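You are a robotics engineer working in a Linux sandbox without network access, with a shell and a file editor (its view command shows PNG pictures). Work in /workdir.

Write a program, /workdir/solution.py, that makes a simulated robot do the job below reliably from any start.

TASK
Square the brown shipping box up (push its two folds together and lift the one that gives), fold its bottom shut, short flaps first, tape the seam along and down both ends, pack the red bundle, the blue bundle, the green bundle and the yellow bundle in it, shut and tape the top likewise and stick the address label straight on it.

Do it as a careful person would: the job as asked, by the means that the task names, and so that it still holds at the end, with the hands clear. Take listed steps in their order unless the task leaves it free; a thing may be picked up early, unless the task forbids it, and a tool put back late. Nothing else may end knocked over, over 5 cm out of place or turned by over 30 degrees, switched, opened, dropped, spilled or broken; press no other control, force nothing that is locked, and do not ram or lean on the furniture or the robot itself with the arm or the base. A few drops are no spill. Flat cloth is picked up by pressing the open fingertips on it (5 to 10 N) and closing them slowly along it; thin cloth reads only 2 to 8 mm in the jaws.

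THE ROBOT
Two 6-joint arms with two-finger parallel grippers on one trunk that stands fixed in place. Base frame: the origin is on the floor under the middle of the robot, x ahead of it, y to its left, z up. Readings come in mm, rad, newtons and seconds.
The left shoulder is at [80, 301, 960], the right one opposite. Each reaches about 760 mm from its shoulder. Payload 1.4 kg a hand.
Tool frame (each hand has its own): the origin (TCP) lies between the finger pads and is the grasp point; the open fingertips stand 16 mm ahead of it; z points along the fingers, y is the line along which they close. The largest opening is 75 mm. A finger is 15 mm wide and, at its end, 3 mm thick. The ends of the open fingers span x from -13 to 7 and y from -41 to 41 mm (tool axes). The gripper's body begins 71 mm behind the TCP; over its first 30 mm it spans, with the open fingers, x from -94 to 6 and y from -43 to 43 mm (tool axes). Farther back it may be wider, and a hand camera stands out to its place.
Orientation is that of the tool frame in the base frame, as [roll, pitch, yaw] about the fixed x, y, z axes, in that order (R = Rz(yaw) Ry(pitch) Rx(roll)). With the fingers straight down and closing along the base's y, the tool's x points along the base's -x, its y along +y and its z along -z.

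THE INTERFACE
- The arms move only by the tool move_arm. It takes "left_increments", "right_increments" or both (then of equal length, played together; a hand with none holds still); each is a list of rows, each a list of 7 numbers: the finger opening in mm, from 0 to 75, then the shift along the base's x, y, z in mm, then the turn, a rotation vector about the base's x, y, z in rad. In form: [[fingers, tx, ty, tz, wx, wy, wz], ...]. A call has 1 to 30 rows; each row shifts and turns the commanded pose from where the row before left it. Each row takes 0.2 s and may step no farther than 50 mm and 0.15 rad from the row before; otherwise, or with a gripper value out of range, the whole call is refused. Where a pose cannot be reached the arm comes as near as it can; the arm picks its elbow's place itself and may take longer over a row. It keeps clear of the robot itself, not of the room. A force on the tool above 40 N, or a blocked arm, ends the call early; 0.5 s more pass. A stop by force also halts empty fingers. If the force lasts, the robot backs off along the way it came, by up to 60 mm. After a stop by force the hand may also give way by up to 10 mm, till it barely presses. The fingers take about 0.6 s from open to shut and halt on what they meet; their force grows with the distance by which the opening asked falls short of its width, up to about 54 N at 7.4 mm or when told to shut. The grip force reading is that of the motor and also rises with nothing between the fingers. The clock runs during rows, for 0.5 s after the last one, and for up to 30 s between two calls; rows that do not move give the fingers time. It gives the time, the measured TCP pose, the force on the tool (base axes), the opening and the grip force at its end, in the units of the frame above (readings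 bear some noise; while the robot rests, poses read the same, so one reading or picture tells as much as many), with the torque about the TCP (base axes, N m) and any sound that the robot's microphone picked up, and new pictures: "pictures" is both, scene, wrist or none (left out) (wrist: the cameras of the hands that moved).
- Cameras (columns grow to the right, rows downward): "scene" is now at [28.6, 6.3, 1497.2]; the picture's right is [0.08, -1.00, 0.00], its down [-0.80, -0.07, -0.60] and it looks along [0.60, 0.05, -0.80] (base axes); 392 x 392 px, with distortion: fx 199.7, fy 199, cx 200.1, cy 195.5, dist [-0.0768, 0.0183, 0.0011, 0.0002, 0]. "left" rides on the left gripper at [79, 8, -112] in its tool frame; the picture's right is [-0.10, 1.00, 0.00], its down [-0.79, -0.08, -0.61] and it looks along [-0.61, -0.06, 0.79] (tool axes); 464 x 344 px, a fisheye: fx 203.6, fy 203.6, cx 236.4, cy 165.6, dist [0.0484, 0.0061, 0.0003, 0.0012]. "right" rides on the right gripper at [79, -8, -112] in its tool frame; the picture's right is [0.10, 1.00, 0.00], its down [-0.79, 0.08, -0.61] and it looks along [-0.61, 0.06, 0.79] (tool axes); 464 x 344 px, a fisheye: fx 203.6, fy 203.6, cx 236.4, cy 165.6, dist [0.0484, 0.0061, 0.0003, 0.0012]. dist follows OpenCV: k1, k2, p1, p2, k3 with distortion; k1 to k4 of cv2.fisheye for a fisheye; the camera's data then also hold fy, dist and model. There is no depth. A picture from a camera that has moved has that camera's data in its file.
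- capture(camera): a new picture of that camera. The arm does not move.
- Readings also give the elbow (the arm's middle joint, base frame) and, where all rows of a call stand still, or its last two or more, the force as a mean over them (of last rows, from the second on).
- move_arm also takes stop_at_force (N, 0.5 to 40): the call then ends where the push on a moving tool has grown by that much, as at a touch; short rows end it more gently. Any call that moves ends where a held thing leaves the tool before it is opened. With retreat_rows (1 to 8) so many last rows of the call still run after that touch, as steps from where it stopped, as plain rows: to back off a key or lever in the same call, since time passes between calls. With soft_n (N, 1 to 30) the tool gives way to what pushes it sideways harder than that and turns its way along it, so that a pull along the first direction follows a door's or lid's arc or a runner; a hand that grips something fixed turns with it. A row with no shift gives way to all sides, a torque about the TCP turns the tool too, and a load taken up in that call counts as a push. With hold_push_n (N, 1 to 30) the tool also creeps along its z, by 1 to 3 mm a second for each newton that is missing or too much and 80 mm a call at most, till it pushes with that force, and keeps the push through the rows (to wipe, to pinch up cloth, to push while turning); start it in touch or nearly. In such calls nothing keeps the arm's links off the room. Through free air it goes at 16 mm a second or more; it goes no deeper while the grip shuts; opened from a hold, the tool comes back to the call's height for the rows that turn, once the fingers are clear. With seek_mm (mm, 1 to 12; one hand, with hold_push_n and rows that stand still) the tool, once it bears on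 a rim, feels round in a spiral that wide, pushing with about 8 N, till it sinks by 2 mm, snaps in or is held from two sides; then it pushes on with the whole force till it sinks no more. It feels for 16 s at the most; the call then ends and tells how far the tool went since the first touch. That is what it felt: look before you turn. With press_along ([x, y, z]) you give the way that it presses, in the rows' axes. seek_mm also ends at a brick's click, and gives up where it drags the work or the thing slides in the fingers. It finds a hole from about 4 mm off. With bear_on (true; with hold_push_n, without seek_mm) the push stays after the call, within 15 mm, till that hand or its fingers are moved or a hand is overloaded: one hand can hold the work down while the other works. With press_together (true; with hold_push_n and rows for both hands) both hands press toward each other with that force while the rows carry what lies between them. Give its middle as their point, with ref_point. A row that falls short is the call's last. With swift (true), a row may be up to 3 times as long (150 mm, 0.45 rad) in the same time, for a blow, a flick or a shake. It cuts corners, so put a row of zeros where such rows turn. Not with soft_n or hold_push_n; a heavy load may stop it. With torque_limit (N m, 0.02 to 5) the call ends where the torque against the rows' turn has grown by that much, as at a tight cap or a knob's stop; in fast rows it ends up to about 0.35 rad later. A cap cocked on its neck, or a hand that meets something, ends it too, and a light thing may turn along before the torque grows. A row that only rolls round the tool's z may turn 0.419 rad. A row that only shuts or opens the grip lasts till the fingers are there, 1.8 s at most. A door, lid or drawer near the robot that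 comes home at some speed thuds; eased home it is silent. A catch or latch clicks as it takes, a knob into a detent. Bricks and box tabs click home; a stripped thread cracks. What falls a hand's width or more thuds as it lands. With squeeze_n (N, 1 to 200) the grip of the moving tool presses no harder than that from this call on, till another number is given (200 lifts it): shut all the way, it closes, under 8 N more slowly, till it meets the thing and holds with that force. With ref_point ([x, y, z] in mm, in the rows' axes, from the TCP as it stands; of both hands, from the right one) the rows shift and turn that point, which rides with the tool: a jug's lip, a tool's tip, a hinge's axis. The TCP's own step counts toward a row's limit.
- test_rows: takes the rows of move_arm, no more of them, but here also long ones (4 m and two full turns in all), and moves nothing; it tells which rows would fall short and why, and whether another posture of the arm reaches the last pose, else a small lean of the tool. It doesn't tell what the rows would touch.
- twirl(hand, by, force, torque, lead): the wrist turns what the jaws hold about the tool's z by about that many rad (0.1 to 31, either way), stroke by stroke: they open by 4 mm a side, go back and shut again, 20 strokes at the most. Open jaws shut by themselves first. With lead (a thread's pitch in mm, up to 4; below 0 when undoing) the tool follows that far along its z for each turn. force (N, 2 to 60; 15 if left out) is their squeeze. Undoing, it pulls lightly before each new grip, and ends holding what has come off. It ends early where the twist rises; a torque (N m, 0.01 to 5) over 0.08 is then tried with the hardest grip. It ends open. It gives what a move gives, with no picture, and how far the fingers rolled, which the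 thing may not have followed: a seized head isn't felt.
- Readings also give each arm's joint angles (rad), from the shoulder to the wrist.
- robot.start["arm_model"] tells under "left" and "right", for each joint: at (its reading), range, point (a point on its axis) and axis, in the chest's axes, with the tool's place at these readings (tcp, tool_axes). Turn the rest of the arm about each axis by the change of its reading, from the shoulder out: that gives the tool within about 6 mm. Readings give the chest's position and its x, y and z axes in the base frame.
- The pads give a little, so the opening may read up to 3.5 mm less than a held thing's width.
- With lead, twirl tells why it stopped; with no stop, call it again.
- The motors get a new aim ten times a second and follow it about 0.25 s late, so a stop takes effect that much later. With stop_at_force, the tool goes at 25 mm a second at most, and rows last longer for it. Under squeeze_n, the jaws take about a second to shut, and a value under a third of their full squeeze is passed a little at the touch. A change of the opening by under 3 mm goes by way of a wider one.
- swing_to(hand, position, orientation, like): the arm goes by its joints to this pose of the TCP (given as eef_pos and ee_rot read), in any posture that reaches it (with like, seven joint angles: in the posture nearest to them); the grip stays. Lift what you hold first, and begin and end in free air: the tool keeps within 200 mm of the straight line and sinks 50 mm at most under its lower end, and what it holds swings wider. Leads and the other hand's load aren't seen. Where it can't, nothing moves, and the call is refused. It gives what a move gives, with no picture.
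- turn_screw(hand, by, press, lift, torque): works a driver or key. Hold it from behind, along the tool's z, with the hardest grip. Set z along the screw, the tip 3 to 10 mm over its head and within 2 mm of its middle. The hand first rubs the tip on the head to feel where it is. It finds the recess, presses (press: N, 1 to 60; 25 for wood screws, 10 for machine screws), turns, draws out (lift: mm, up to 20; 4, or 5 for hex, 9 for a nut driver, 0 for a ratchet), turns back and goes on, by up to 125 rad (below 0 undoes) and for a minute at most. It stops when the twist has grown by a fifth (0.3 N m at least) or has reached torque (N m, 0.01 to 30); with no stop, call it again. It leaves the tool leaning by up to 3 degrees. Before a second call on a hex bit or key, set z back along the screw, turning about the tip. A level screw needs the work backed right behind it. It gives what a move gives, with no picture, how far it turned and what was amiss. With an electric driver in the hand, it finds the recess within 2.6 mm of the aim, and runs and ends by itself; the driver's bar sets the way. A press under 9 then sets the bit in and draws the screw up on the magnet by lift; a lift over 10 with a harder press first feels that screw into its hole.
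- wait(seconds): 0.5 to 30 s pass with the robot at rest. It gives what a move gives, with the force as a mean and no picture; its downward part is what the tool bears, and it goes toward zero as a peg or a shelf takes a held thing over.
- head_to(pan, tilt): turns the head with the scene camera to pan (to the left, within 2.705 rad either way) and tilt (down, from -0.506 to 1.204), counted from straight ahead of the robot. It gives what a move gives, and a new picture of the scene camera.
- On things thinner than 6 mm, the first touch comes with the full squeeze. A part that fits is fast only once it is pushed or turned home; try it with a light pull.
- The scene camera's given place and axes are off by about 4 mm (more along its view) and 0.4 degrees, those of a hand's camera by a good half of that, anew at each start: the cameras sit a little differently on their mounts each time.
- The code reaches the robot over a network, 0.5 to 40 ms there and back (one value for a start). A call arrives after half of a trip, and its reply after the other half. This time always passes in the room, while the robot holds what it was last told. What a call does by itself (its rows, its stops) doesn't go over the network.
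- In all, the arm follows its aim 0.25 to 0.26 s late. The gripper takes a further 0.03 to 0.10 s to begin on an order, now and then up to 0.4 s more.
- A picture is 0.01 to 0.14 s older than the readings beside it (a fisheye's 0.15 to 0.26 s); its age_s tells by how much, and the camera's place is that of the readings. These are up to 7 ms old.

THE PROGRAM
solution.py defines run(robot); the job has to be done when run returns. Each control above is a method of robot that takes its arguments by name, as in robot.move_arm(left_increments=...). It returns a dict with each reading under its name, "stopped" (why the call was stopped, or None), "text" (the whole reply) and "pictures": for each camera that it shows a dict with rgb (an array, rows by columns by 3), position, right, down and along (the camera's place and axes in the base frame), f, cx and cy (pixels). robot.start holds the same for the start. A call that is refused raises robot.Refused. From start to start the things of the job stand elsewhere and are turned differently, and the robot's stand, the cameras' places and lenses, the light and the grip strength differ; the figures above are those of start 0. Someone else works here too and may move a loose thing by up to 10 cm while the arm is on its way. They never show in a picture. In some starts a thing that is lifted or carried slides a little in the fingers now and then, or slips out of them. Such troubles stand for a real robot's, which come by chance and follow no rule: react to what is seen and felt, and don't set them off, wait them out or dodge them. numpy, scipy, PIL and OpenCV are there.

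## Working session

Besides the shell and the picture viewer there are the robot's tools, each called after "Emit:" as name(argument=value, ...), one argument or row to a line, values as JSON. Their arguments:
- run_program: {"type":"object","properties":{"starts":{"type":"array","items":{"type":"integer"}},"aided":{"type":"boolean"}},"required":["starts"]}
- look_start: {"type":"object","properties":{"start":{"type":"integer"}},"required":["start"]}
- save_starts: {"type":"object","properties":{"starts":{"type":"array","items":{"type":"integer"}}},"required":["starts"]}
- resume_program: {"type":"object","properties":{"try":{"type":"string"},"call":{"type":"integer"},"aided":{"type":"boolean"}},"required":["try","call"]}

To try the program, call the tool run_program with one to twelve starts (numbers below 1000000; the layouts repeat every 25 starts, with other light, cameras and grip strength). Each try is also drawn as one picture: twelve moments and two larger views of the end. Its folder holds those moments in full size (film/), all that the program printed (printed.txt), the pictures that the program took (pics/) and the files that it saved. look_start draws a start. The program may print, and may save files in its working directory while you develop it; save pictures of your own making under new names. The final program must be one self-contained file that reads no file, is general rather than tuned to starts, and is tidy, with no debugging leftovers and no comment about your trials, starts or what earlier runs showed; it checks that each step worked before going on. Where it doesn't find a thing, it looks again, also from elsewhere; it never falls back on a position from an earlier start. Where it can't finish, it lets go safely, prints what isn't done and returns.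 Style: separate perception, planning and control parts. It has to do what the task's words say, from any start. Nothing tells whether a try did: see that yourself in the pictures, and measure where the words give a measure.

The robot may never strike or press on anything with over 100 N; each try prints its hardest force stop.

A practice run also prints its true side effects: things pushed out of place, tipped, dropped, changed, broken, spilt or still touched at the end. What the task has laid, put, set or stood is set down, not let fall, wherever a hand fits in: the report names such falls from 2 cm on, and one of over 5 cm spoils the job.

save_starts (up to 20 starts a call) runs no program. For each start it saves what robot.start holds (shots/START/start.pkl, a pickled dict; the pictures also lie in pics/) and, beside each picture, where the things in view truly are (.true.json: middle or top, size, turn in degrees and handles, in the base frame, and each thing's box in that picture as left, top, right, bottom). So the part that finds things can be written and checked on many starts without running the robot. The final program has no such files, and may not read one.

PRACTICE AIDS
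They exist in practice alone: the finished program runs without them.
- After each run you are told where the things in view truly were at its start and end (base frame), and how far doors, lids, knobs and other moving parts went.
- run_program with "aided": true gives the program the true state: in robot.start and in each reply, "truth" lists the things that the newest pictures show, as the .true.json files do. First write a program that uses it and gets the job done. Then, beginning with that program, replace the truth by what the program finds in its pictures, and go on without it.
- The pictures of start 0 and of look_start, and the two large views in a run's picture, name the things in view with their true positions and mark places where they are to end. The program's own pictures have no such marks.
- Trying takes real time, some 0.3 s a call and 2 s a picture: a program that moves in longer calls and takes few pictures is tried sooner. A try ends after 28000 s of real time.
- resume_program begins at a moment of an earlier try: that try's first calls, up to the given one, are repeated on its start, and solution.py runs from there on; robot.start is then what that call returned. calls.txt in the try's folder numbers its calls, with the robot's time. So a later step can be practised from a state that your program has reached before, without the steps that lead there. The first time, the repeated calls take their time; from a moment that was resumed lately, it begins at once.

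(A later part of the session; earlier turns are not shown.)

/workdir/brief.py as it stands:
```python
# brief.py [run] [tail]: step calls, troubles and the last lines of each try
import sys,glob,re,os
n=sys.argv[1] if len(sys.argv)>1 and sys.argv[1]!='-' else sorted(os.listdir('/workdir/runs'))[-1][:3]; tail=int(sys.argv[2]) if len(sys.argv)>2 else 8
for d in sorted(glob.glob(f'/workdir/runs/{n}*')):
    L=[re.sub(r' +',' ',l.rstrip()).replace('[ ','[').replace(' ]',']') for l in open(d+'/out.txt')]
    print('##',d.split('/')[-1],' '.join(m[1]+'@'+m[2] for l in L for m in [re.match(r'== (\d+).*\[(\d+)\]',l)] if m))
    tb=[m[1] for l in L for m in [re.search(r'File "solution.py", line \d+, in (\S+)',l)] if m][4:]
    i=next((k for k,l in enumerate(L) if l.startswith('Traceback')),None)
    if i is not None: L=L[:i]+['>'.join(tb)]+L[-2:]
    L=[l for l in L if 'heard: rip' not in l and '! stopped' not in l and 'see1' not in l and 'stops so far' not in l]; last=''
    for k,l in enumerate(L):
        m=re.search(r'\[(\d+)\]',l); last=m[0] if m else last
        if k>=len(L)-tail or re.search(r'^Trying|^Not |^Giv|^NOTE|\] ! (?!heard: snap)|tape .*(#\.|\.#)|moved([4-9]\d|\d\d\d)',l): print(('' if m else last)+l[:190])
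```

Emit:
run_program(
  starts=[25,27,30,32,34,35,36,37,28,31,33,29],
  aided=true,
)

```text
start 25: the program ran to its end; ended at 995 s after 611 calls; force stops 0; side effects: none; picture: runs/060_start25/film.png
truly, at the start (base frame, mm): brown shipping box middle [510.0, 60.0, 742.0], turned -90.0 degrees; red bundle middle [516.0, 282.0, 757.0], turned -23.0 degrees; brown shipping box inside top [465.0, 60.0, 828.0], turned -90.0 degrees; blue bundle middle [388.0, 471.0, 757.0], turned 88.0 degrees; green bundle middle [700.0, 239.0, 757.0], turned 84.0 degrees; yellow bundle middle [550.0, 419.0, 757.0], turned -30.0 degrees; address label middle [569.0, -488.0, 815.0], turned -80.0 degrees; blue tape gun middle [536.0, -290.0, 769.0], turned -5.0 degrees; brown shipping box right bottom flap middle [420.0, -145.0, 745.0], turned to -0.0 degrees (shut 90.0, open 0.0); label feeder middle [594.0, -484.0, 777.0], turned -80.0 degrees; brown shipping box back bottom flap middle [416.0, -110.0, 752.0], turned to 0.0 degrees (shut 90.0, open 0.0); brown shipping box back wall middle [510.0, -110.0, 752.0], turned to 178.0 degrees (shut 90.0, open 0.0)
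truly, at the end (base frame, mm): brown shipping box middle [439.0, 8.0, 792.0], turned 180.0 degrees; red bundle middle [478.0, 140.0, 764.0], turned 1.0 degrees; brown shipping box inside top [439.0, 95.0, 748.0], turned 180.0 degrees; blue bundle middle [485.0, 67.0, 764.0], turned 3.0 degrees; green bundle middle [486.0, 140.0, 798.0], turned -177.0 degrees; yellow bundle middle [489.0, 66.0, 798.0], turned 0.0 degrees; address label middle [439.0, 45.0, 846.0], turned -90.0 degrees
truly, parts that move: brown shipping box right bottom flap turns from 90 (shut) to 0 (open) degrees: -0 at the start, -0 to 152.7 on the way, 89.7 at the end; brown shipping box back bottom flap turns from 90 (shut) to 0 (open) degrees: 0 at the start, -1.5 to 90.3 on the way, 90 at the end; brown shipping box back wall turns from 90 (shut) to 0 (open) degrees: 178 at the start, 45 to 178 on the way, 92.2 at the end; brown shipping box left bottom flap turns from 90 (shut) to 0 (open) degrees: 0 at the start, 0 to 152.5 on the way, 89.7 at the end; brown shipping box front bottom flap turns from 90 (shut) to 0 (open) degrees: 0 at the start, -1.5 to 90.3 on the way, 90 at the end; brown shipping box left wall turns from 90 (shut) to 0 (open) degrees: 2 at the start, 2 to 135 on the way, 87.8 at the end; brown shipping box back top flap turns from 90 (shut) to 0 (open) degrees: 0 at the start, -10.3 to 90.3 on the way, 90 at the end; brown shipping box left top flap turns from 90 (shut) to 0 (open) degrees: 0 at the start, 0 to 105.2 on the way, 89.7 at the end

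start 27: the program ran to its end; ended at 1019 s after 633 calls; force stops 0; side effects: none; picture: runs/060_start27/film.png
truly, at the start (base frame, mm): red bundle middle [523.0, 386.0, 757.0], turned -17.0 degrees; brown shipping box inside top [391.0, 93.0, 828.0], turned -97.0 degrees; blue bundle middle [322.0, 364.0, 757.0], turned 124.0 degrees; green bundle middle [534.0, 267.0, 757.0], turned 179.0 degrees; yellow bundle middle [424.0, 489.0, 757.0], turned 170.0 degrees; address label middle [500.0, -427.0, 815.0], turned -103.0 degrees; blue tape gun middle [436.0, -279.0, 769.0], turned -1.0 degrees; label feeder middle [525.0, -433.0, 777.0], turned -103.0 degrees; brown shipping box right bottom flap middle [322.0, -106.0, 745.0], turned to -0.0 degrees (shut 90.0, open 0.0); brown shipping box right wall middle [411.0, -116.0, 745.0], turned to 2.0 degrees (shut 90.0, open 0.0); brown shipping box back bottom flap middle [322.0, -70.0, 752.0], turned to 0.0 degrees (shut 90.0, open 0.0); brown shipping box back wall middle [416.0, -81.0, 752.0], turned to 178.0 degrees (shut 90.0, open 0.0); brown shipping box back top flap middle [509.0, -92.0, 752.0], turned to 0.0 degrees (shut 90.0, open 0.0)
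truly, at the end (base frame, mm): brown shipping box middle [432.0, 8.0, 792.0], turned 180.0 degrees; red bundle middle [474.0, 138.0, 764.0], turned 0.0 degrees; brown shipping box inside top [432.0, 94.0, 748.0], turned 180.0 degrees; blue bundle middle [467.0, 66.0, 764.0], turned -180.0 degrees; green bundle middle [479.0, 139.0, 798.0], turned -178.0 degrees; yellow bundle middle [481.0, 60.0, 798.0], turned 180.0 degrees; address label middle [435.0, 42.0, 845.0], turned -94.0 degrees; label feeder middle [525.0, -433.0, 777.0], turned -103.0 degrees
truly, parts that move: brown shipping box right bottom flap turns from 90 (shut) to 0 (open) degrees: -0 at the start, -0 to 152.1 on the way, 89.7 at the end; brown shipping box right wall turns from 90 (shut) to 0 (open) degrees: 2 at the start, 2 to 135 on the way, 87.7 at the end; brown shipping box back bottom flap turns from 90 (shut) to 0 (open) degrees: 0 at the start, -1.5 to 90.3 on the way, 90 at the end; brown shipping box back wall turns from 90 (shut) to 0 (open) degrees: 178 at the start, 45 to 178 on the way, 92.3 at the end; brown shipping box back top flap turns from 90 (shut) to 0 (open) degrees: 0 at the start, -10.5 to 90.3 on the way, 90 at the end; brown shipping box left bottom flap turns from 90 (shut) to 0 (open) degrees: 0 at the start, 0 to 150.9 on the way, 89.7 at the end; brown shipping box front bottom flap turns from 90 (shut) to 0 (open) degrees: 0 at the start, -1.9 to 90.3 on the way, 90 at the end; brown shipping box left wall turns from 90 (shut) to 0 (open) degrees: 2 at the start, 2 to 135 on the way, 87.7 at the end

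start 30: the program ran to its end; ended at 571 s after 339 calls; force stops 0; side effects: none; picture: runs/060_start30/film.png
truly, at the start (base frame, mm): brown shipping box middle [345.0, 127.0, 742.0], turned -87.0 degrees; red bundle middle [381.0, 362.0, 757.0], turned 18.0 degrees; brown shipping box inside top [300.0, 124.0, 828.0], turned -87.0 degrees; blue bundle middle [339.0, 519.0, 757.0], turned 68.0 degrees; green bundle middle [563.0, 322.0, 757.0], turned -127.0 degrees; yellow bundle middle [517.0, 492.0, 757.0], turned -91.0 degrees; address label middle [290.0, -396.0, 815.0], turned -84.0 degrees; brown shipping box back bottom flap middle [260.0, -48.0, 752.0], turned to 0.0 degrees (shut 90.0, open 0.0); brown shipping box back wall middle [354.0, -43.0, 752.0], turned to 178.0 degrees (shut 90.0, open 0.0); brown shipping box front bottom flap middle [251.0, 121.0, 742.0], turned to 0.0 degrees (shut 90.0, open 0.0); brown shipping box left bottom flap middle [253.0, 157.0, 749.0], turned to 0.0 degrees (shut 90.0, open 0.0); brown shipping box left wall middle [343.0, 162.0, 749.0], turned to 2.0 degrees (shut 90.0, open 0.0); brown shipping box back top flap middle [448.0, -38.0, 752.0], turned to 0.0 degrees (shut 90.0, open 0.0); brown shipping box front top flap middle [438.0, 132.0, 742.0], turned to 0.0 degrees (shut 90.0, open 0.0); brown shipping box left top flap middle [432.0, 167.0, 749.0], turned to 0.0 degrees (shut 90.0, open 0.0); blue tape gun middle [421.0, -229.0, 769.0], turned 7.0 degrees
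truly, at the end (base frame, mm): brown shipping box middle [385.0, 2.0, 793.0], turned 152.0 degrees; red bundle middle [273.0, 355.0, 757.0], turned 26.0 degrees; brown shipping box inside top [425.0, 79.0, 748.0], turned 152.0 degrees; blue bundle middle [339.0, 519.0, 757.0], turned 68.0 degrees; green bundle middle [567.0, 354.0, 757.0], turned -174.0 degrees; yellow bundle middle [517.0, 492.0, 757.0], turned -91.0 degrees; address label middle [290.0, -396.0, 815.0], turned -84.0 degrees; label feeder middle [316.0, -393.0, 777.0], turned -84.0 degrees; blue tape gun middle [515.0, -390.0, 769.0], turned -100.0 degrees
truly, parts that move: brown shipping box back bottom flap turns from 90 (shut) to 0 (open) degrees: 0 at the start, -1.4 to 90.3 on the way, 90 at the end; brown shipping box back wall turns from 90 (shut) to 0 (open) degrees: 178 at the start, 45 to 178 on the way, 92.3 at the end; brown shipping box front bottom flap turns from 90 (shut) to 0 (open) degrees: 0 at the start, -1.5 to 90.3 on the way, 89.8 at the end; brown shipping box left bottom flap turns from 90 (shut) to 0 (open) degrees: 0 at the start, 0 to 151.2 on the way, 89.8 at the end; brown shipping box left wall turns from 90 (shut) to 0 (open) degrees: 2 at the start, 2 to 135 on the way, 87.7 at the end; brown shipping box back top flap turns from 90 (shut) to 0 (open) degrees: 0 at the start, 0 to 1.1 on the way, 1 at the end; brown shipping box front top flap turns from 90 (shut) to 0 (open) degrees: 0 at the start, -0.4 to 1.3 on the way, 0.2 at the end; brown shipping box left top flap turns from 90 (shut) to 0 (open) degrees: 0 at the start, 0 to 1.7 on the way, 1 at the end

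start 32: the program ran to its end; ended at 961 s after 590 calls; force stops 0; side effects: none; picture: runs/060_start32/film.png
truly, at the start (base frame, mm): red bundle middle [385.0, 399.0, 757.0], turned 132.0 degrees; brown shipping box inside top [335.0, 173.0, 828.0], turned -95.0 degrees; blue bundle middle [354.0, 515.0, 757.0], turned 179.0 degrees; green bundle middle [553.0, 409.0, 757.0], turned 147.0 degrees; yellow bundle middle [568.0, 540.0, 757.0], turned -28.0 degrees; address label middle [324.0, -383.0, 815.0], turned -86.0 degrees; brown shipping box back bottom flap middle [270.0, 8.0, 752.0], turned to 0.0 degrees (shut 90.0, open 0.0); brown shipping box back wall middle [363.0, -1.0, 752.0], turned to 178.0 degrees (shut 90.0, open 0.0); brown shipping box front bottom flap middle [286.0, 177.0, 742.0], turned to 0.0 degrees (shut 90.0, open 0.0); brown shipping box left bottom flap middle [293.0, 212.0, 749.0], turned to 0.0 degrees (shut 90.0, open 0.0); brown shipping box back top flap middle [456.0, -10.0, 752.0], turned to 0.0 degrees (shut 90.0, open 0.0); brown shipping box left wall middle [383.0, 203.0, 749.0], turned to 2.0 degrees (shut 90.0, open 0.0); brown shipping box front top flap middle [473.0, 160.0, 742.0], turned to 0.0 degrees (shut 90.0, open 0.0); blue tape gun middle [402.0, -191.0, 769.0], turned -9.0 degrees; brown shipping box left top flap middle [472.0, 195.0, 749.0], turned to 0.0 degrees (shut 90.0, open 0.0)
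truly, at the end (base frame, mm): brown shipping box middle [448.0, 4.0, 792.0], turned -180.0 degrees; red bundle middle [485.0, 137.0, 764.0], turned -179.0 degrees; brown shipping box inside top [448.0, 91.0, 748.0], turned -180.0 degrees; blue bundle middle [485.0, 64.0, 764.0], turned -179.0 degrees; green bundle middle [494.0, 139.0, 798.0], turned -178.0 degrees; yellow bundle middle [498.0, 63.0, 798.0], turned 1.0 degrees; address label middle [438.0, 47.0, 845.0], turned -92.0 degrees; label feeder middle [350.0, -381.0, 777.0], turned -86.0 degrees
truly, parts that move: brown shipping box back bottom flap turns from 90 (shut) to 0 (open) degrees: 0 at the start, -1.5 to 90.3 on the way, 90 at the end; brown shipping box back wall turns from 90 (shut) to 0 (open) degrees: 178 at the start, 45 to 178 on the way, 92.2 at the end; brown shipping box front bottom flap turns from 90 (shut) to 0 (open) degrees: 0 at the start, -2 to 90.3 on the way, 90 at the end; brown shipping box left bottom flap turns from 90 (shut) to 0 (open) degrees: 0 at the start, 0 to 148.6 on the way, 89.7 at the end; brown shipping box back top flap turns from 90 (shut) to 0 (open) degrees: 0 at the start, -10 to 90.3 on the way, 89.9 at the end; brown shipping box left wall turns from 90 (shut) to 0 (open) degrees: 2 at the start, 2 to 135 on the way, 87.8 at the end; brown shipping box front top flap turns from 90 (shut) to 0 (open) degrees: 0 at the start, -1.1 to 90.3 on the way, 89.9 at the end; brown shipping box left top flap turns from 90 (shut) to 0 (open) degrees: 0 at the start, 0 to 105.2 on the way, 89.7 at the end

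start 34: the program ran to its end; ended at 1043 s after 642 calls; force stops 0; side effects: none; picture: runs/060_start34/film.png
truly, at the start (base frame, mm): brown shipping box middle [472.0, 145.0, 742.0], turned -74.0 degrees; red bundle middle [683.0, 198.0, 757.0], turned 96.0 degrees; brown shipping box inside top [429.0, 133.0, 828.0], turned -74.0 degrees; blue bundle middle [477.0, 403.0, 757.0], turned 95.0 degrees; green bundle middle [574.0, 369.0, 757.0], turned 115.0 degrees; yellow bundle middle [718.0, 472.0, 757.0], turned 119.0 degrees; address label middle [557.0, -465.0, 815.0], turned -98.0 degrees; brown shipping box back bottom flap middle [427.0, -44.0, 752.0], turned to 0.0 degrees (shut 90.0, open 0.0); brown shipping box front bottom flap middle [381.0, 119.0, 742.0], turned to 0.0 degrees (shut 90.0, open 0.0); brown shipping box left bottom flap middle [376.0, 154.0, 749.0], turned to 0.0 degrees (shut 90.0, open 0.0); brown shipping box back wall middle [517.0, -19.0, 752.0], turned to 178.0 degrees (shut 90.0, open 0.0); brown shipping box left wall middle [462.0, 178.0, 749.0], turned to 2.0 degrees (shut 90.0, open 0.0); brown shipping box back top flap middle [608.0, 6.0, 752.0], turned to 0.0 degrees (shut 90.0, open 0.0); brown shipping box left top flap middle [549.0, 203.0, 749.0], turned to 0.0 degrees (shut 90.0, open 0.0); blue tape gun middle [578.0, -251.0, 769.0], turned 12.0 degrees
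truly, at the end (base frame, mm): brown shipping box middle [439.0, 7.0, 792.0], turned 180.0 degrees; red bundle middle [478.0, 141.0, 764.0], turned -178.0 degrees; brown shipping box inside top [439.0, 94.0, 748.0], turned 180.0 degrees; blue bundle middle [483.0, 70.0, 764.0], turned 3.0 degrees; green bundle middle [486.0, 142.0, 798.0], turned -178.0 degrees; yellow bundle middle [489.0, 67.0, 798.0], turned -179.0 degrees; address label middle [440.0, 49.0, 845.0], turned -91.0 degrees
truly, parts that move: brown shipping box back bottom flap turns from 90 (shut) to 0 (open) degrees: 0 at the start, -1.4 to 90.3 on the way, 90 at the end; brown shipping box front bottom flap turns from 90 (shut) to 0 (open) degrees: 0 at the start, -1.5 to 90.3 on the way, 90 at the end; brown shipping box left bottom flap turns from 90 (shut) to 0 (open) degrees: 0 at the start, 0 to 153.2 on the way, 89.7 at the end; brown shipping box back wall turns from 90 (shut) to 0 (open) degrees: 178 at the start, 45 to 178 on the way, 92.2 at the end; brown shipping box left wall turns from 90 (shut) to 0 (open) degrees: 2 at the start, 2 to 135 on the way, 87.8 at the end; brown shipping box back top flap turns from 90 (shut) to 0 (open) degrees: 0 at the start, -9.9 to 90.3 on the way, 89.9 at the end; brown shipping box left top flap turns from 90 (shut) to 0 (open) degrees: 0 at the start, -0.2 to 105.2 on the way, 89.7 at the end; brown shipping box front top flap turns from 90 (shut) to 0 (open) degrees: 0 at the start, -1.6 to 90.3 on the way, 90 at the end

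start 35: the program ran to its end; ended at 1173 s after 704 calls; force stops 0; side effects: none; picture: runs/060_start35/film.png
truly, at the start (base frame, mm): red bundle middle [490.0, 344.0, 757.0], turned -180.0 degrees; brown shipping box inside top [417.0, 156.0, 828.0], turned -91.0 degrees; blue bundle middle [501.0, 522.0, 757.0], turned 48.0 degrees; green bundle middle [676.0, 424.0, 757.0], turned -177.0 degrees; yellow bundle middle [659.0, 504.0, 757.0], turned 171.0 degrees; address label middle [416.0, -378.0, 815.0], turned -126.0 degrees; brown shipping box back bottom flap middle [365.0, -13.0, 752.0], turned to 0.0 degrees (shut 90.0, open 0.0); brown shipping box back wall middle [459.0, -14.0, 752.0], turned to 178.0 degrees (shut 90.0, open 0.0); brown shipping box front bottom flap middle [367.0, 157.0, 742.0], turned to 0.0 degrees (shut 90.0, open 0.0); brown shipping box left bottom flap middle [372.0, 192.0, 749.0], turned to 0.0 degrees (shut 90.0, open 0.0); brown shipping box left wall middle [462.0, 191.0, 749.0], turned to 2.0 degrees (shut 90.0, open 0.0); brown shipping box back top flap middle [553.0, -15.0, 752.0], turned to 0.0 degrees (shut 90.0, open 0.0); brown shipping box left top flap middle [552.0, 190.0, 749.0], turned to 0.0 degrees (shut 90.0, open 0.0); blue tape gun middle [538.0, -222.0, 769.0], turned -1.0 degrees
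truly, at the end (base frame, mm): brown shipping box middle [444.0, 4.0, 792.0], turned 179.0 degrees; red bundle middle [479.0, 137.0, 764.0], turned -179.0 degrees; brown shipping box inside top [445.0, 90.0, 748.0], turned 179.0 degrees; blue bundle middle [488.0, 63.0, 764.0], turned 2.0 degrees; green bundle middle [492.0, 136.0, 798.0], turned -179.0 degrees; yellow bundle middle [495.0, 61.0, 798.0], turned -178.0 degrees; address label middle [445.0, 42.0, 845.0], turned -93.0 degrees; label feeder middle [437.0, -393.0, 777.0], turned -126.0 degrees
truly, parts that move: brown shipping box back bottom flap turns from 90 (shut) to 0 (open) degrees: 0 at the start, -0.7 to 90.3 on the way, 90 at the end; brown shipping box back wall turns from 90 (shut) to 0 (open) degrees: 178 at the start, 45 to 178 on the way, 92.3 at the end; brown shipping box front bottom flap turns from 90 (shut) to 0 (open) degrees: 0 at the start, -2.4 to 90.3 on the way, 90 at the end; brown shipping box left bottom flap turns from 90 (shut) to 0 (open) degrees: 0 at the start, -0.1 to 152.6 on the way, 89.7 at the end; brown shipping box left wall turns from 90 (shut) to 0 (open) degrees: 2 at the start, 2 to 135 on the way, 87.7 at the end; brown shipping box back top flap turns from 90 (shut) to 0 (open) degrees: 0 at the start, -10.2 to 90.3 on the way, 90 at the end; brown shipping box left top flap turns from 90 (shut) to 0 (open) degrees: 0 at the start, -1.1 to 105.2 on the way, 89.7 at the end; brown shipping box front top flap turns from 90 (shut) to 0 (open) degrees: 0 at the start, -0.7 to 90.3 on the way, 89.8 at the end

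start 36: the program ran to its end; ended at 1087 s after 669 calls; force stops 0; side effects: none; picture: runs/060_start36/film.png
truly, at the start (base frame, mm): brown shipping box middle [460.0, 10.0, 742.0], turned -90.0 degrees; red bundle middle [451.0, 224.0, 757.0], turned -163.0 degrees; brown shipping box inside top [415.0, 10.0, 828.0], turned -90.0 degrees; blue bundle middle [369.0, 366.0, 757.0], turned 157.0 degrees; green bundle middle [608.0, 211.0, 757.0], turned -113.0 degrees; yellow bundle middle [552.0, 377.0, 757.0], turned 79.0 degrees; address label middle [435.0, -520.0, 815.0], turned -90.0 degrees; brown shipping box back bottom flap middle [366.0, -160.0, 752.0], turned to 0.0 degrees (shut 90.0, open 0.0); brown shipping box front bottom flap middle [366.0, 10.0, 742.0], turned to 0.0 degrees (shut 90.0, open 0.0); brown shipping box back wall middle [460.0, -160.0, 752.0], turned to 178.0 degrees (shut 90.0, open 0.0); brown shipping box left bottom flap middle [370.0, 45.0, 749.0], turned to 0.0 degrees (shut 90.0, open 0.0); brown shipping box left wall middle [460.0, 45.0, 749.0], turned to 2.0 degrees (shut 90.0, open 0.0); brown shipping box back top flap middle [554.0, -160.0, 752.0], turned to 0.0 degrees (shut 90.0, open 0.0); brown shipping box front top flap middle [554.0, 10.0, 742.0], turned to 0.0 degrees (shut 90.0, open 0.0); brown shipping box left top flap middle [550.0, 45.0, 749.0], turned to 0.0 degrees (shut 90.0, open 0.0); blue tape gun middle [473.0, -376.0, 769.0], turned 2.0 degrees
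truly, at the end (base frame, mm): brown shipping box middle [436.0, 0.0, 792.0], turned 180.0 degrees; red bundle middle [473.0, 131.0, 764.0], turned -179.0 degrees; brown shipping box inside top [436.0, 87.0, 748.0], turned 180.0 degrees; blue bundle middle [476.0, 57.0, 764.0], turned -179.0 degrees; green bundle middle [483.0, 131.0, 798.0], turned -179.0 degrees; yellow bundle middle [486.0, 55.0, 798.0], turned 2.0 degrees; address label middle [446.0, 35.0, 845.0], turned -94.0 degrees; label feeder middle [461.0, -520.0, 777.0], turned -90.0 degrees; blue tape gun middle [474.0, -357.0, 769.0], turned 1.0 degrees
truly, parts that move: brown shipping box back bottom flap turns from 90 (shut) to 0 (open) degrees: 0 at the start, -1.5 to 90.3 on the way, 90 at the end; brown shipping box front bottom flap turns from 90 (shut) to 0 (open) degrees: 0 at the start, -1.9 to 90.3 on the way, 90 at the end; brown shipping box back wall turns from 90 (shut) to 0 (open) degrees: 178 at the start, 45 to 178 on the way, 92.2 at the end; brown shipping box left bottom flap turns from 90 (shut) to 0 (open) degrees: 0 at the start, 0 to 149.4 on the way, 89.7 at the end; brown shipping box left wall turns from 90 (shut) to 0 (open) degrees: 2 at the start, 2 to 135 on the way, 87.8 at the end; brown shipping box back top flap turns from 90 (shut) to 0 (open) degrees: 0 at the start, -10.3 to 90.3 on the way, 90 at the end; brown shipping box front top flap turns from 90 (shut) to 0 (open) degrees: 0 at the start, -1.1 to 90.3 on the way, 89.8 at the end; brown shipping box left top flap turns from 90 (shut) to 0 (open) degrees: 0 at the start, -1.3 to 105.2 on the way, 89.7 at the end

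start 37: the program ran to its end; ended at 1036 s after 623 calls; force stops 0; side effects: none; picture: runs/060_start37/film.png
truly, at the start (base frame, mm): brown shipping box middle [434.0, 64.0, 742.0], turned -64.0 degrees; red bundle middle [368.0, 257.0, 757.0], turned -5.0 degrees; brown shipping box inside top [394.0, 44.0, 828.0], turned -64.0 degrees; blue bundle middle [410.0, 424.0, 757.0], turned -144.0 degrees; green bundle middle [610.0, 252.0, 757.0], turned -4.0 degrees; yellow bundle middle [635.0, 395.0, 757.0], turned 177.0 degrees; address label middle [553.0, -482.0, 815.0], turned -97.0 degrees; brown shipping box front bottom flap middle [349.0, 22.0, 742.0], turned to 0.0 degrees (shut 90.0, open 0.0); brown shipping box left bottom flap middle [337.0, 56.0, 749.0], turned to 0.0 degrees (shut 90.0, open 0.0); brown shipping box back bottom flap middle [424.0, -130.0, 752.0], turned to 0.0 degrees (shut 90.0, open 0.0); brown shipping box left wall middle [418.0, 95.0, 749.0], turned to 2.0 degrees (shut 90.0, open 0.0); brown shipping box left top flap middle [499.0, 135.0, 749.0], turned to 0.0 degrees (shut 90.0, open 0.0); brown shipping box back wall middle [508.0, -89.0, 752.0], turned to 178.0 degrees (shut 90.0, open 0.0); brown shipping box front top flap middle [518.0, 105.0, 742.0], turned to 0.0 degrees (shut 90.0, open 0.0); brown shipping box back top flap middle [593.0, -48.0, 752.0], turned to 0.0 degrees (shut 90.0, open 0.0); blue tape gun middle [550.0, -324.0, 769.0], turned -1.0 degrees
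truly, at the end (base frame, mm): brown shipping box middle [439.0, 3.0, 792.0], turned 180.0 degrees; red bundle middle [480.0, 135.0, 764.0], turned 0.0 degrees; brown shipping box inside top [440.0, 90.0, 748.0], turned 180.0 degrees; blue bundle middle [477.0, 60.0, 764.0], turned -180.0 degrees; green bundle middle [487.0, 134.0, 798.0], turned 3.0 degrees; yellow bundle middle [489.0, 64.0, 798.0], turned -179.0 degrees; address label middle [439.0, 46.0, 845.0], turned -91.0 degrees
truly, parts that move: brown shipping box front bottom flap turns from 90 (shut) to 0 (open) degrees: 0 at the start, -1.5 to 90.4 on the way, 90 at the end; brown shipping box left bottom flap turns from 90 (shut) to 0 (open) degrees: 0 at the start, 0 to 155.5 on the way, 89.7 at the end; brown shipping box back bottom flap turns from 90 (shut) to 0 (open) degrees: 0 at the start, -1.5 to 90.3 on the way, 90 at the end; brown shipping box left wall turns from 90 (shut) to 0 (open) degrees: 2 at the start, 2 to 135 on the way, 87.8 at the end; brown shipping box left top flap turns from 90 (shut) to 0 (open) degrees: 0 at the start, -2.8 to 105.2 on the way, 89.7 at the end; brown shipping box back wall turns from 90 (shut) to 0 (open) degrees: 178 at the start, 45 to 178 on the way, 92.2 at the end; brown shipping box front top flap turns from 90 (shut) to 0 (open) degrees: 0 at the start, -0.2 to 90.3 on the way, 90 at the end; brown shipping box back top flap turns from 90 (shut) to 0 (open) degrees: 0 at the start, -10 to 90.3 on the way, 90 at the end

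start 28: the program ran to its end; ended at 1049 s after 645 calls; force stops 1, the hardest at 40 N; side effects: none; picture: runs/060_start28/film.png
truly, at the start (base frame, mm): red bundle middle [430.0, 460.0, 757.0], turned -5.0 degrees; brown shipping box inside top [406.0, 252.0, 828.0], turned -81.0 degrees; blue bundle middle [467.0, 596.0, 757.0], turned -151.0 degrees; green bundle middle [678.0, 374.0, 757.0], turned -30.0 degrees; yellow bundle middle [655.0, 596.0, 757.0], turned 137.0 degrees; address label middle [406.0, -342.0, 815.0], turned -115.0 degrees; brown shipping box back bottom flap middle [384.0, 77.0, 752.0], turned to 0.0 degrees (shut 90.0, open 0.0); brown shipping box left bottom flap middle [355.0, 280.0, 749.0], turned to 0.0 degrees (shut 90.0, open 0.0); brown shipping box back wall middle [477.0, 92.0, 752.0], turned to 178.0 degrees (shut 90.0, open 0.0); brown shipping box left wall middle [444.0, 294.0, 749.0], turned to 2.0 degrees (shut 90.0, open 0.0); brown shipping box front bottom flap middle [357.0, 244.0, 742.0], turned to 0.0 degrees (shut 90.0, open 0.0); brown shipping box left top flap middle [533.0, 308.0, 749.0], turned to 0.0 degrees (shut 90.0, open 0.0); blue tape gun middle [524.0, -123.0, 769.0], turned 8.0 degrees; brown shipping box back top flap middle [569.0, 107.0, 752.0], turned to 0.0 degrees (shut 90.0, open 0.0); label feeder middle [429.0, -353.0, 777.0], turned -115.0 degrees
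truly, at the end (base frame, mm): brown shipping box middle [441.0, 13.0, 792.0], turned 180.0 degrees; red bundle middle [470.0, 142.0, 769.0], turned -3.0 degrees; brown shipping box inside top [441.0, 100.0, 748.0], turned 180.0 degrees; blue bundle middle [476.0, 71.0, 764.0], turned 180.0 degrees; green bundle middle [488.0, 143.0, 809.0], turned 1.0 degrees; yellow bundle middle [490.0, 70.0, 798.0], turned -179.0 degrees; address label middle [436.0, 52.0, 845.0], turned -94.0 degrees; label feeder middle [429.0, -353.0, 777.0], turned -115.0 degrees
truly, parts that move: brown shipping box back bottom flap turns from 90 (shut) to 0 (open) degrees: 0 at the start, -1.4 to 90.3 on the way, 90 at the end; brown shipping box left bottom flap turns from 90 (shut) to 0 (open) degrees: 0 at the start, 0 to 157.1 on the way, 89.7 at the end; brown shipping box back wall turns from 90 (shut) to 0 (open) degrees: 178 at the start, 45 to 178 on the way, 92.2 at the end; brown shipping box left wall turns from 90 (shut) to 0 (open) degrees: 2 at the start, 2 to 135 on the way, 87.8 at the end; brown shipping box front bottom flap turns from 90 (shut) to 0 (open) degrees: 0 at the start, -1.3 to 90.4 on the way, 90 at the end; brown shipping box left top flap turns from 90 (shut) to 0 (open) degrees: 0 at the start, 0 to 97.8 on the way, 89.9 at the end; brown shipping box back top flap turns from 90 (shut) to 0 (open) degrees: 0 at the start, -10.5 to 90.3 on the way, 90 at the end; brown shipping box front top flap turns from 90 (shut) to 0 (open) degrees: 0 at the start, -0.5 to 90.3 on the way, 90.2 at the end

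start 31: the program ran to its end; ended at 983 s after 587 calls; force stops 0; side effects: none; picture: runs/060_start31/film.png
truly, at the start (base frame, mm): red bundle middle [571.0, 227.0, 757.0], turned -179.0 degrees; brown shipping box inside top [415.0, 60.0, 828.0], turned -90.0 degrees; blue bundle middle [379.0, 372.0, 757.0], turned 169.0 degrees; green bundle middle [566.0, 431.0, 757.0], turned 16.0 degrees; yellow bundle middle [589.0, 305.0, 757.0], turned 177.0 degrees; address label middle [435.0, -470.0, 815.0], turned -90.0 degrees; brown shipping box back bottom flap middle [366.0, -110.0, 752.0], turned to 0.0 degrees (shut 90.0, open 0.0); brown shipping box front bottom flap middle [366.0, 60.0, 742.0], turned to 0.0 degrees (shut 90.0, open 0.0); brown shipping box left bottom flap middle [370.0, 95.0, 749.0], turned to 0.0 degrees (shut 90.0, open 0.0); brown shipping box back wall middle [460.0, -110.0, 752.0], turned to 178.0 degrees (shut 90.0, open 0.0); brown shipping box left wall middle [460.0, 95.0, 749.0], turned to 2.0 degrees (shut 90.0, open 0.0); brown shipping box back top flap middle [554.0, -110.0, 752.0], turned to 0.0 degrees (shut 90.0, open 0.0); brown shipping box front top flap middle [554.0, 60.0, 742.0], turned to 0.0 degrees (shut 90.0, open 0.0); brown shipping box left top flap middle [550.0, 95.0, 749.0], turned to 0.0 degrees (shut 90.0, open 0.0); blue tape gun middle [473.0, -326.0, 769.0], turned 2.0 degrees
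truly, at the end (base frame, mm): brown shipping box middle [444.0, 9.0, 792.0], turned 179.0 degrees; red bundle middle [480.0, 142.0, 764.0], turned -178.0 degrees; brown shipping box inside top [445.0, 96.0, 748.0], turned 179.0 degrees; blue bundle middle [479.0, 71.0, 764.0], turned -180.0 degrees; green bundle middle [493.0, 145.0, 798.0], turned 2.0 degrees; yellow bundle middle [495.0, 73.0, 798.0], turned -178.0 degrees; address label middle [442.0, 53.0, 845.0], turned -90.0 degrees; label feeder middle [461.0, -470.0, 777.0], turned -90.0 degrees
truly, parts that move: brown shipping box back bottom flap turns from 90 (shut) to 0 (open) degrees: 0 at the start, -1.4 to 90.3 on the way, 90 at the end; brown shipping box front bottom flap turns from 90 (shut) to 0 (open) degrees: 0 at the start, -1.4 to 90.3 on the way, 90 at the end; brown shipping box left bottom flap turns from 90 (shut) to 0 (open) degrees: 0 at the start, 0 to 155.7 on the way, 89.7 at the end; brown shipping box back wall turns from 90 (shut) to 0 (open) degrees: 178 at the start, 45 to 178 on the way, 92.2 at the end; brown shipping box left wall turns from 90 (shut) to 0 (open) degrees: 2 at the start, 2 to 135 on the way, 87.8 at the end; brown shipping box back top flap turns from 90 (shut) to 0 (open) degrees: 0 at the start, -9.9 to 90.3 on the way, 90 at the end; brown shipping box front top flap turns from 90 (shut) to 0 (open) degrees: 0 at the start, -0.3 to 90.3 on the way, 89.9 at the end; brown shipping box left top flap turns from 90 (shut) to 0 (open) degrees: 0 at the start, -2.2 to 105.2 on the way, 89.7 at the end

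start 33: the program ran to its end; ended at 1273 s after 725 calls; force stops 0; side effects: none; picture: runs/060_start33/film.png
truly, at the start (base frame, mm): brown shipping box middle [441.0, 46.0, 742.0], turned -63.0 degrees; red bundle middle [370.0, 320.0, 757.0], turned 34.0 degrees; brown shipping box inside top [402.0, 26.0, 828.0], turned -63.0 degrees; blue bundle middle [444.0, 486.0, 757.0], turned -174.0 degrees; green bundle middle [591.0, 252.0, 757.0], turned 143.0 degrees; yellow bundle middle [657.0, 387.0, 757.0], turned 25.0 degrees; address label middle [402.0, -512.0, 815.0], turned -74.0 degrees; brown shipping box left bottom flap middle [345.0, 36.0, 749.0], turned to 0.0 degrees (shut 90.0, open 0.0); brown shipping box front bottom flap middle [358.0, 3.0, 742.0], turned to 0.0 degrees (shut 90.0, open 0.0); brown shipping box back bottom flap middle [436.0, -148.0, 752.0], turned to 0.0 degrees (shut 90.0, open 0.0); brown shipping box left wall middle [425.0, 77.0, 749.0], turned to 2.0 degrees (shut 90.0, open 0.0); brown shipping box back wall middle [519.0, -105.0, 752.0], turned to 178.0 degrees (shut 90.0, open 0.0); brown shipping box left top flap middle [505.0, 118.0, 749.0], turned to 0.0 degrees (shut 90.0, open 0.0); brown shipping box front top flap middle [525.0, 89.0, 742.0], turned to 0.0 degrees (shut 90.0, open 0.0); brown shipping box back top flap middle [602.0, -62.0, 752.0], turned to 0.0 degrees (shut 90.0, open 0.0); blue tape gun middle [500.0, -320.0, 769.0], turned 4.0 degrees
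truly, at the end (base frame, mm): brown shipping box middle [433.0, 5.0, 792.0], turned 180.0 degrees; red bundle middle [476.0, 134.0, 764.0], turned 1.0 degrees; brown shipping box inside top [434.0, 92.0, 748.0], turned 180.0 degrees; blue bundle middle [468.0, 62.0, 764.0], turned 178.0 degrees; green bundle middle [480.0, 134.0, 798.0], turned -180.0 degrees; yellow bundle middle [480.0, 60.0, 798.0], turned -1.0 degrees; address label middle [436.0, 45.0, 845.0], turned -89.0 degrees; label feeder middle [427.0, -505.0, 777.0], turned -74.0 degrees
truly, parts that move: brown shipping box left bottom flap turns from 90 (shut) to 0 (open) degrees: 0 at the start, 0 to 153.4 on the way, 89.7 at the end; brown shipping box front bottom flap turns from 90 (shut) to 0 (open) degrees: 0 at the start, -1.4 to 90.3 on the way, 90 at the end; brown shipping box back bottom flap turns from 90 (shut) to 0 (open) degrees: 0 at the start, -1.4 to 90.3 on the way, 90 at the end; brown shipping box left wall turns from 90 (shut) to 0 (open) degrees: 2 at the start, 2 to 135 on the way, 87.8 at the end; brown shipping box back wall turns from 90 (shut) to 0 (open) degrees: 178 at the start, 45 to 178 on the way, 92.2 at the end; brown shipping box left top flap turns from 90 (shut) to 0 (open) degrees: 0 at the start, -1.8 to 105.2 on the way, 89.7 at the end; brown shipping box front top flap turns from 90 (shut) to 0 (open) degrees: 0 at the start, -2.1 to 90.3 on the way, 89.8 at the end; brown shipping box back top flap turns from 90 (shut) to 0 (open) degrees: 0 at the start, -10.8 to 90.3 on the way, 90 at the end

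start 29: the program ran to its end; ended at 1168 s after 735 calls; force stops 0; side effects: none; picture: runs/060_start29/film.png
truly, at the start (base frame, mm): red bundle middle [454.0, 350.0, 757.0], turned 14.0 degrees; brown shipping box inside top [445.0, 159.0, 828.0], turned -88.0 degrees; blue bundle middle [510.0, 534.0, 757.0], turned 108.0 degrees; green bundle middle [744.0, 361.0, 757.0], turned 179.0 degrees; yellow bundle middle [689.0, 492.0, 757.0], turned -36.0 degrees; address label middle [548.0, -399.0, 815.0], turned -100.0 degrees; brown shipping box back bottom flap middle [403.0, -13.0, 752.0], turned to 0.0 degrees (shut 90.0, open 0.0); brown shipping box back wall middle [496.0, -9.0, 752.0], turned to 178.0 degrees (shut 90.0, open 0.0); brown shipping box front bottom flap middle [396.0, 157.0, 742.0], turned to 0.0 degrees (shut 90.0, open 0.0); brown shipping box left bottom flap middle [398.0, 192.0, 749.0], turned to 0.0 degrees (shut 90.0, open 0.0); brown shipping box left wall middle [488.0, 195.0, 749.0], turned to 2.0 degrees (shut 90.0, open 0.0); brown shipping box back top flap middle [590.0, -6.0, 752.0], turned to 0.0 degrees (shut 90.0, open 0.0); blue tape gun middle [571.0, -214.0, 769.0], turned -1.0 degrees; brown shipping box left top flap middle [578.0, 199.0, 749.0], turned to 0.0 degrees (shut 90.0, open 0.0)
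truly, at the end (base frame, mm): brown shipping box middle [482.0, 10.0, 792.0], turned 180.0 degrees; red bundle middle [528.0, 145.0, 764.0], turned 1.0 degrees; brown shipping box inside top [482.0, 97.0, 748.0], turned 180.0 degrees; blue bundle middle [517.0, 68.0, 764.0], turned -180.0 degrees; green bundle middle [529.0, 141.0, 798.0], turned -179.0 degrees; yellow bundle middle [532.0, 72.0, 798.0], turned 2.0 degrees; address label middle [481.0, 49.0, 845.0], turned -91.0 degrees
truly, parts that move: brown shipping box back bottom flap turns from 90 (shut) to 0 (open) degrees: 0 at the start, -1.3 to 90.3 on the way, 90 at the end; brown shipping box back wall turns from 90 (shut) to 0 (open) degrees: 178 at the start, 45 to 178 on the way, 92.2 at the end; brown shipping box front bottom flap turns from 90 (shut) to 0 (open) degrees: 0 at the start, -1.2 to 90.4 on the way, 90 at the end; brown shipping box left bottom flap turns from 90 (shut) to 0 (open) degrees: 0 at the start, 0 to 155.7 on the way, 89.7 at the end; brown shipping box left wall turns from 90 (shut) to 0 (open) degrees: 2 at the start, 2 to 135 on the way, 87.8 at the end; brown shipping box back top flap turns from 90 (shut) to 0 (open) degrees: 0 at the start, -10.1 to 90.3 on the way, 90 at the end; brown shipping box left top flap turns from 90 (shut) to 0 (open) degrees: 0 at the start, -0.2 to 105.2 on the way, 89.7 at the end; brown shipping box front top flap turns from 90 (shut) to 0 (open) degrees: 0 at the start, -0.9 to 90.3 on the way, 89.9 at the end
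```

```bash
cd /workdir
cp -r src bak/src_060; python3 brief.py 060 0 | grep -v "tape ######\.\|tape #######\." | cut -c1-200 | grep -v see | head -90; grep -h "tape #" runs/060*/out.txt | sed 's/.*tape//' | sort | uniq -c
```

```text
## 060_start25 0@0 1@30 2@99 3@120 4@136 5@174 6@231 7@267 8@312 9@339 10@383 11@412 12@471 13@533 14@609
## 060_start27 0@0 1@30 2@106 3@128 4@166 5@205 6@261 7@317 8@361 9@389 10@415 11@442 12@505 13@560 14@610
## 060_start28 0@0 1@31 2@68 3@89 4@105 5@168 6@231 7@270 8@329 9@357 10@403 11@449 12@509 13@571 14@620
[105]Trying again: there is no room or reach to turn the box by a flap.
[256] tape ....##..................
[299]Trying again: the robot stopped a move (stopped in row 1 (left hand): the force on the tool passed its limit at 40 N (the readings are from after the stop); the commanded pose is now the mea
## 060_start29 0@0 1@30 2@86 3@107 4@141 5@205 6@266 7@334 8@377 9@450 10@495 11@543 12@604 13@666 14@712
[141]Trying again: there is no room or reach to turn the box by a flap.
 [393] ! left hand out of reach, approached as far as the arm can: row 13 (row 13: joint 4 at its end (1 is at the shoulder); short by 12.0 mm and 0.017 rad)
[393]Trying again: the robot stopped a move (out of reach).
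[420]Trying again: the robot stopped a move (stopped in row 6 (left hand): the held thing left the tool; the commanded pose is now the measured one).
## 060_start30 0@0 1@31 2@107 3@129 4@145 5@194 6@254 7@308
[316]Trying again: there is no room or reach to draw the red bundle nearer.
[316]Trying again: there is no room or reach to draw the red bundle nearer.
## 060_start31 0@0 1@30 2@104 3@126 4@142 5@180 6@238 7@274 8@316 9@343 10@371 11@398 12@457 13@513 14@562
## 060_start32 0@0 1@31 2@84 3@106 4@121 5@172 6@234 7@270 8@313 9@338 10@366 11@395 12@454 13@514 14@565
## 060_start33 0@0 1@30 2@115 3@136 4@152 5@191 6@251 7@311 8@353 9@381 10@408 11@451 12@517 13@653 14@702
[563]Trying again: there is no room or reach to move the tape gun.
[602]Trying again: there is no room or reach to move the tape gun.
## 060_start34 0@0 1@30 2@87 3@109 4@125 5@165 6@225 7@264 8@346 9@373 10@401 11@447 12@507 13@567 14@617
## 060_start35 0@0 1@31 2@86 3@106 4@122 5@171 6@294 7@331 8@388 9@417 10@459 11@504 12@567 13@629 14@678
 [221] ! right hand out of reach, approached as far as the arm can: row 22 (row 22: joint 4 at its end (1 is at the shoulder); short by 49.0 mm and 0.122 rad)
[221]Trying again: the robot stopped a move (out of reach).
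 [223] ! right hand out of reach, approached as far as the arm can: row 1 (row 1: the arm can't take that pose from this posture; short by 21.0 mm and 0.017 rad)
[357]Trying again: the robot stopped a move (stopped in row 6 (left hand): the held thing left the tool; the commanded pose is now the measured one).
## 060_start36 0@0 1@30 2@85 3@107 4@123 5@161 6@238 7@277 8@321 9@348 10@440 11@469 12@532 13@594 14@644
[263] tape .#######................
## 060_start37 0@0 1@30 2@84 3@106 4@141 5@202 6@279 7@317 8@355 9@381 10@405 11@433 12@493 13@551 14@600
[141]Trying again: there is no room or reach to turn the box by a flap.
     26  ########################
      8  #######.................
      1  ######..................
```

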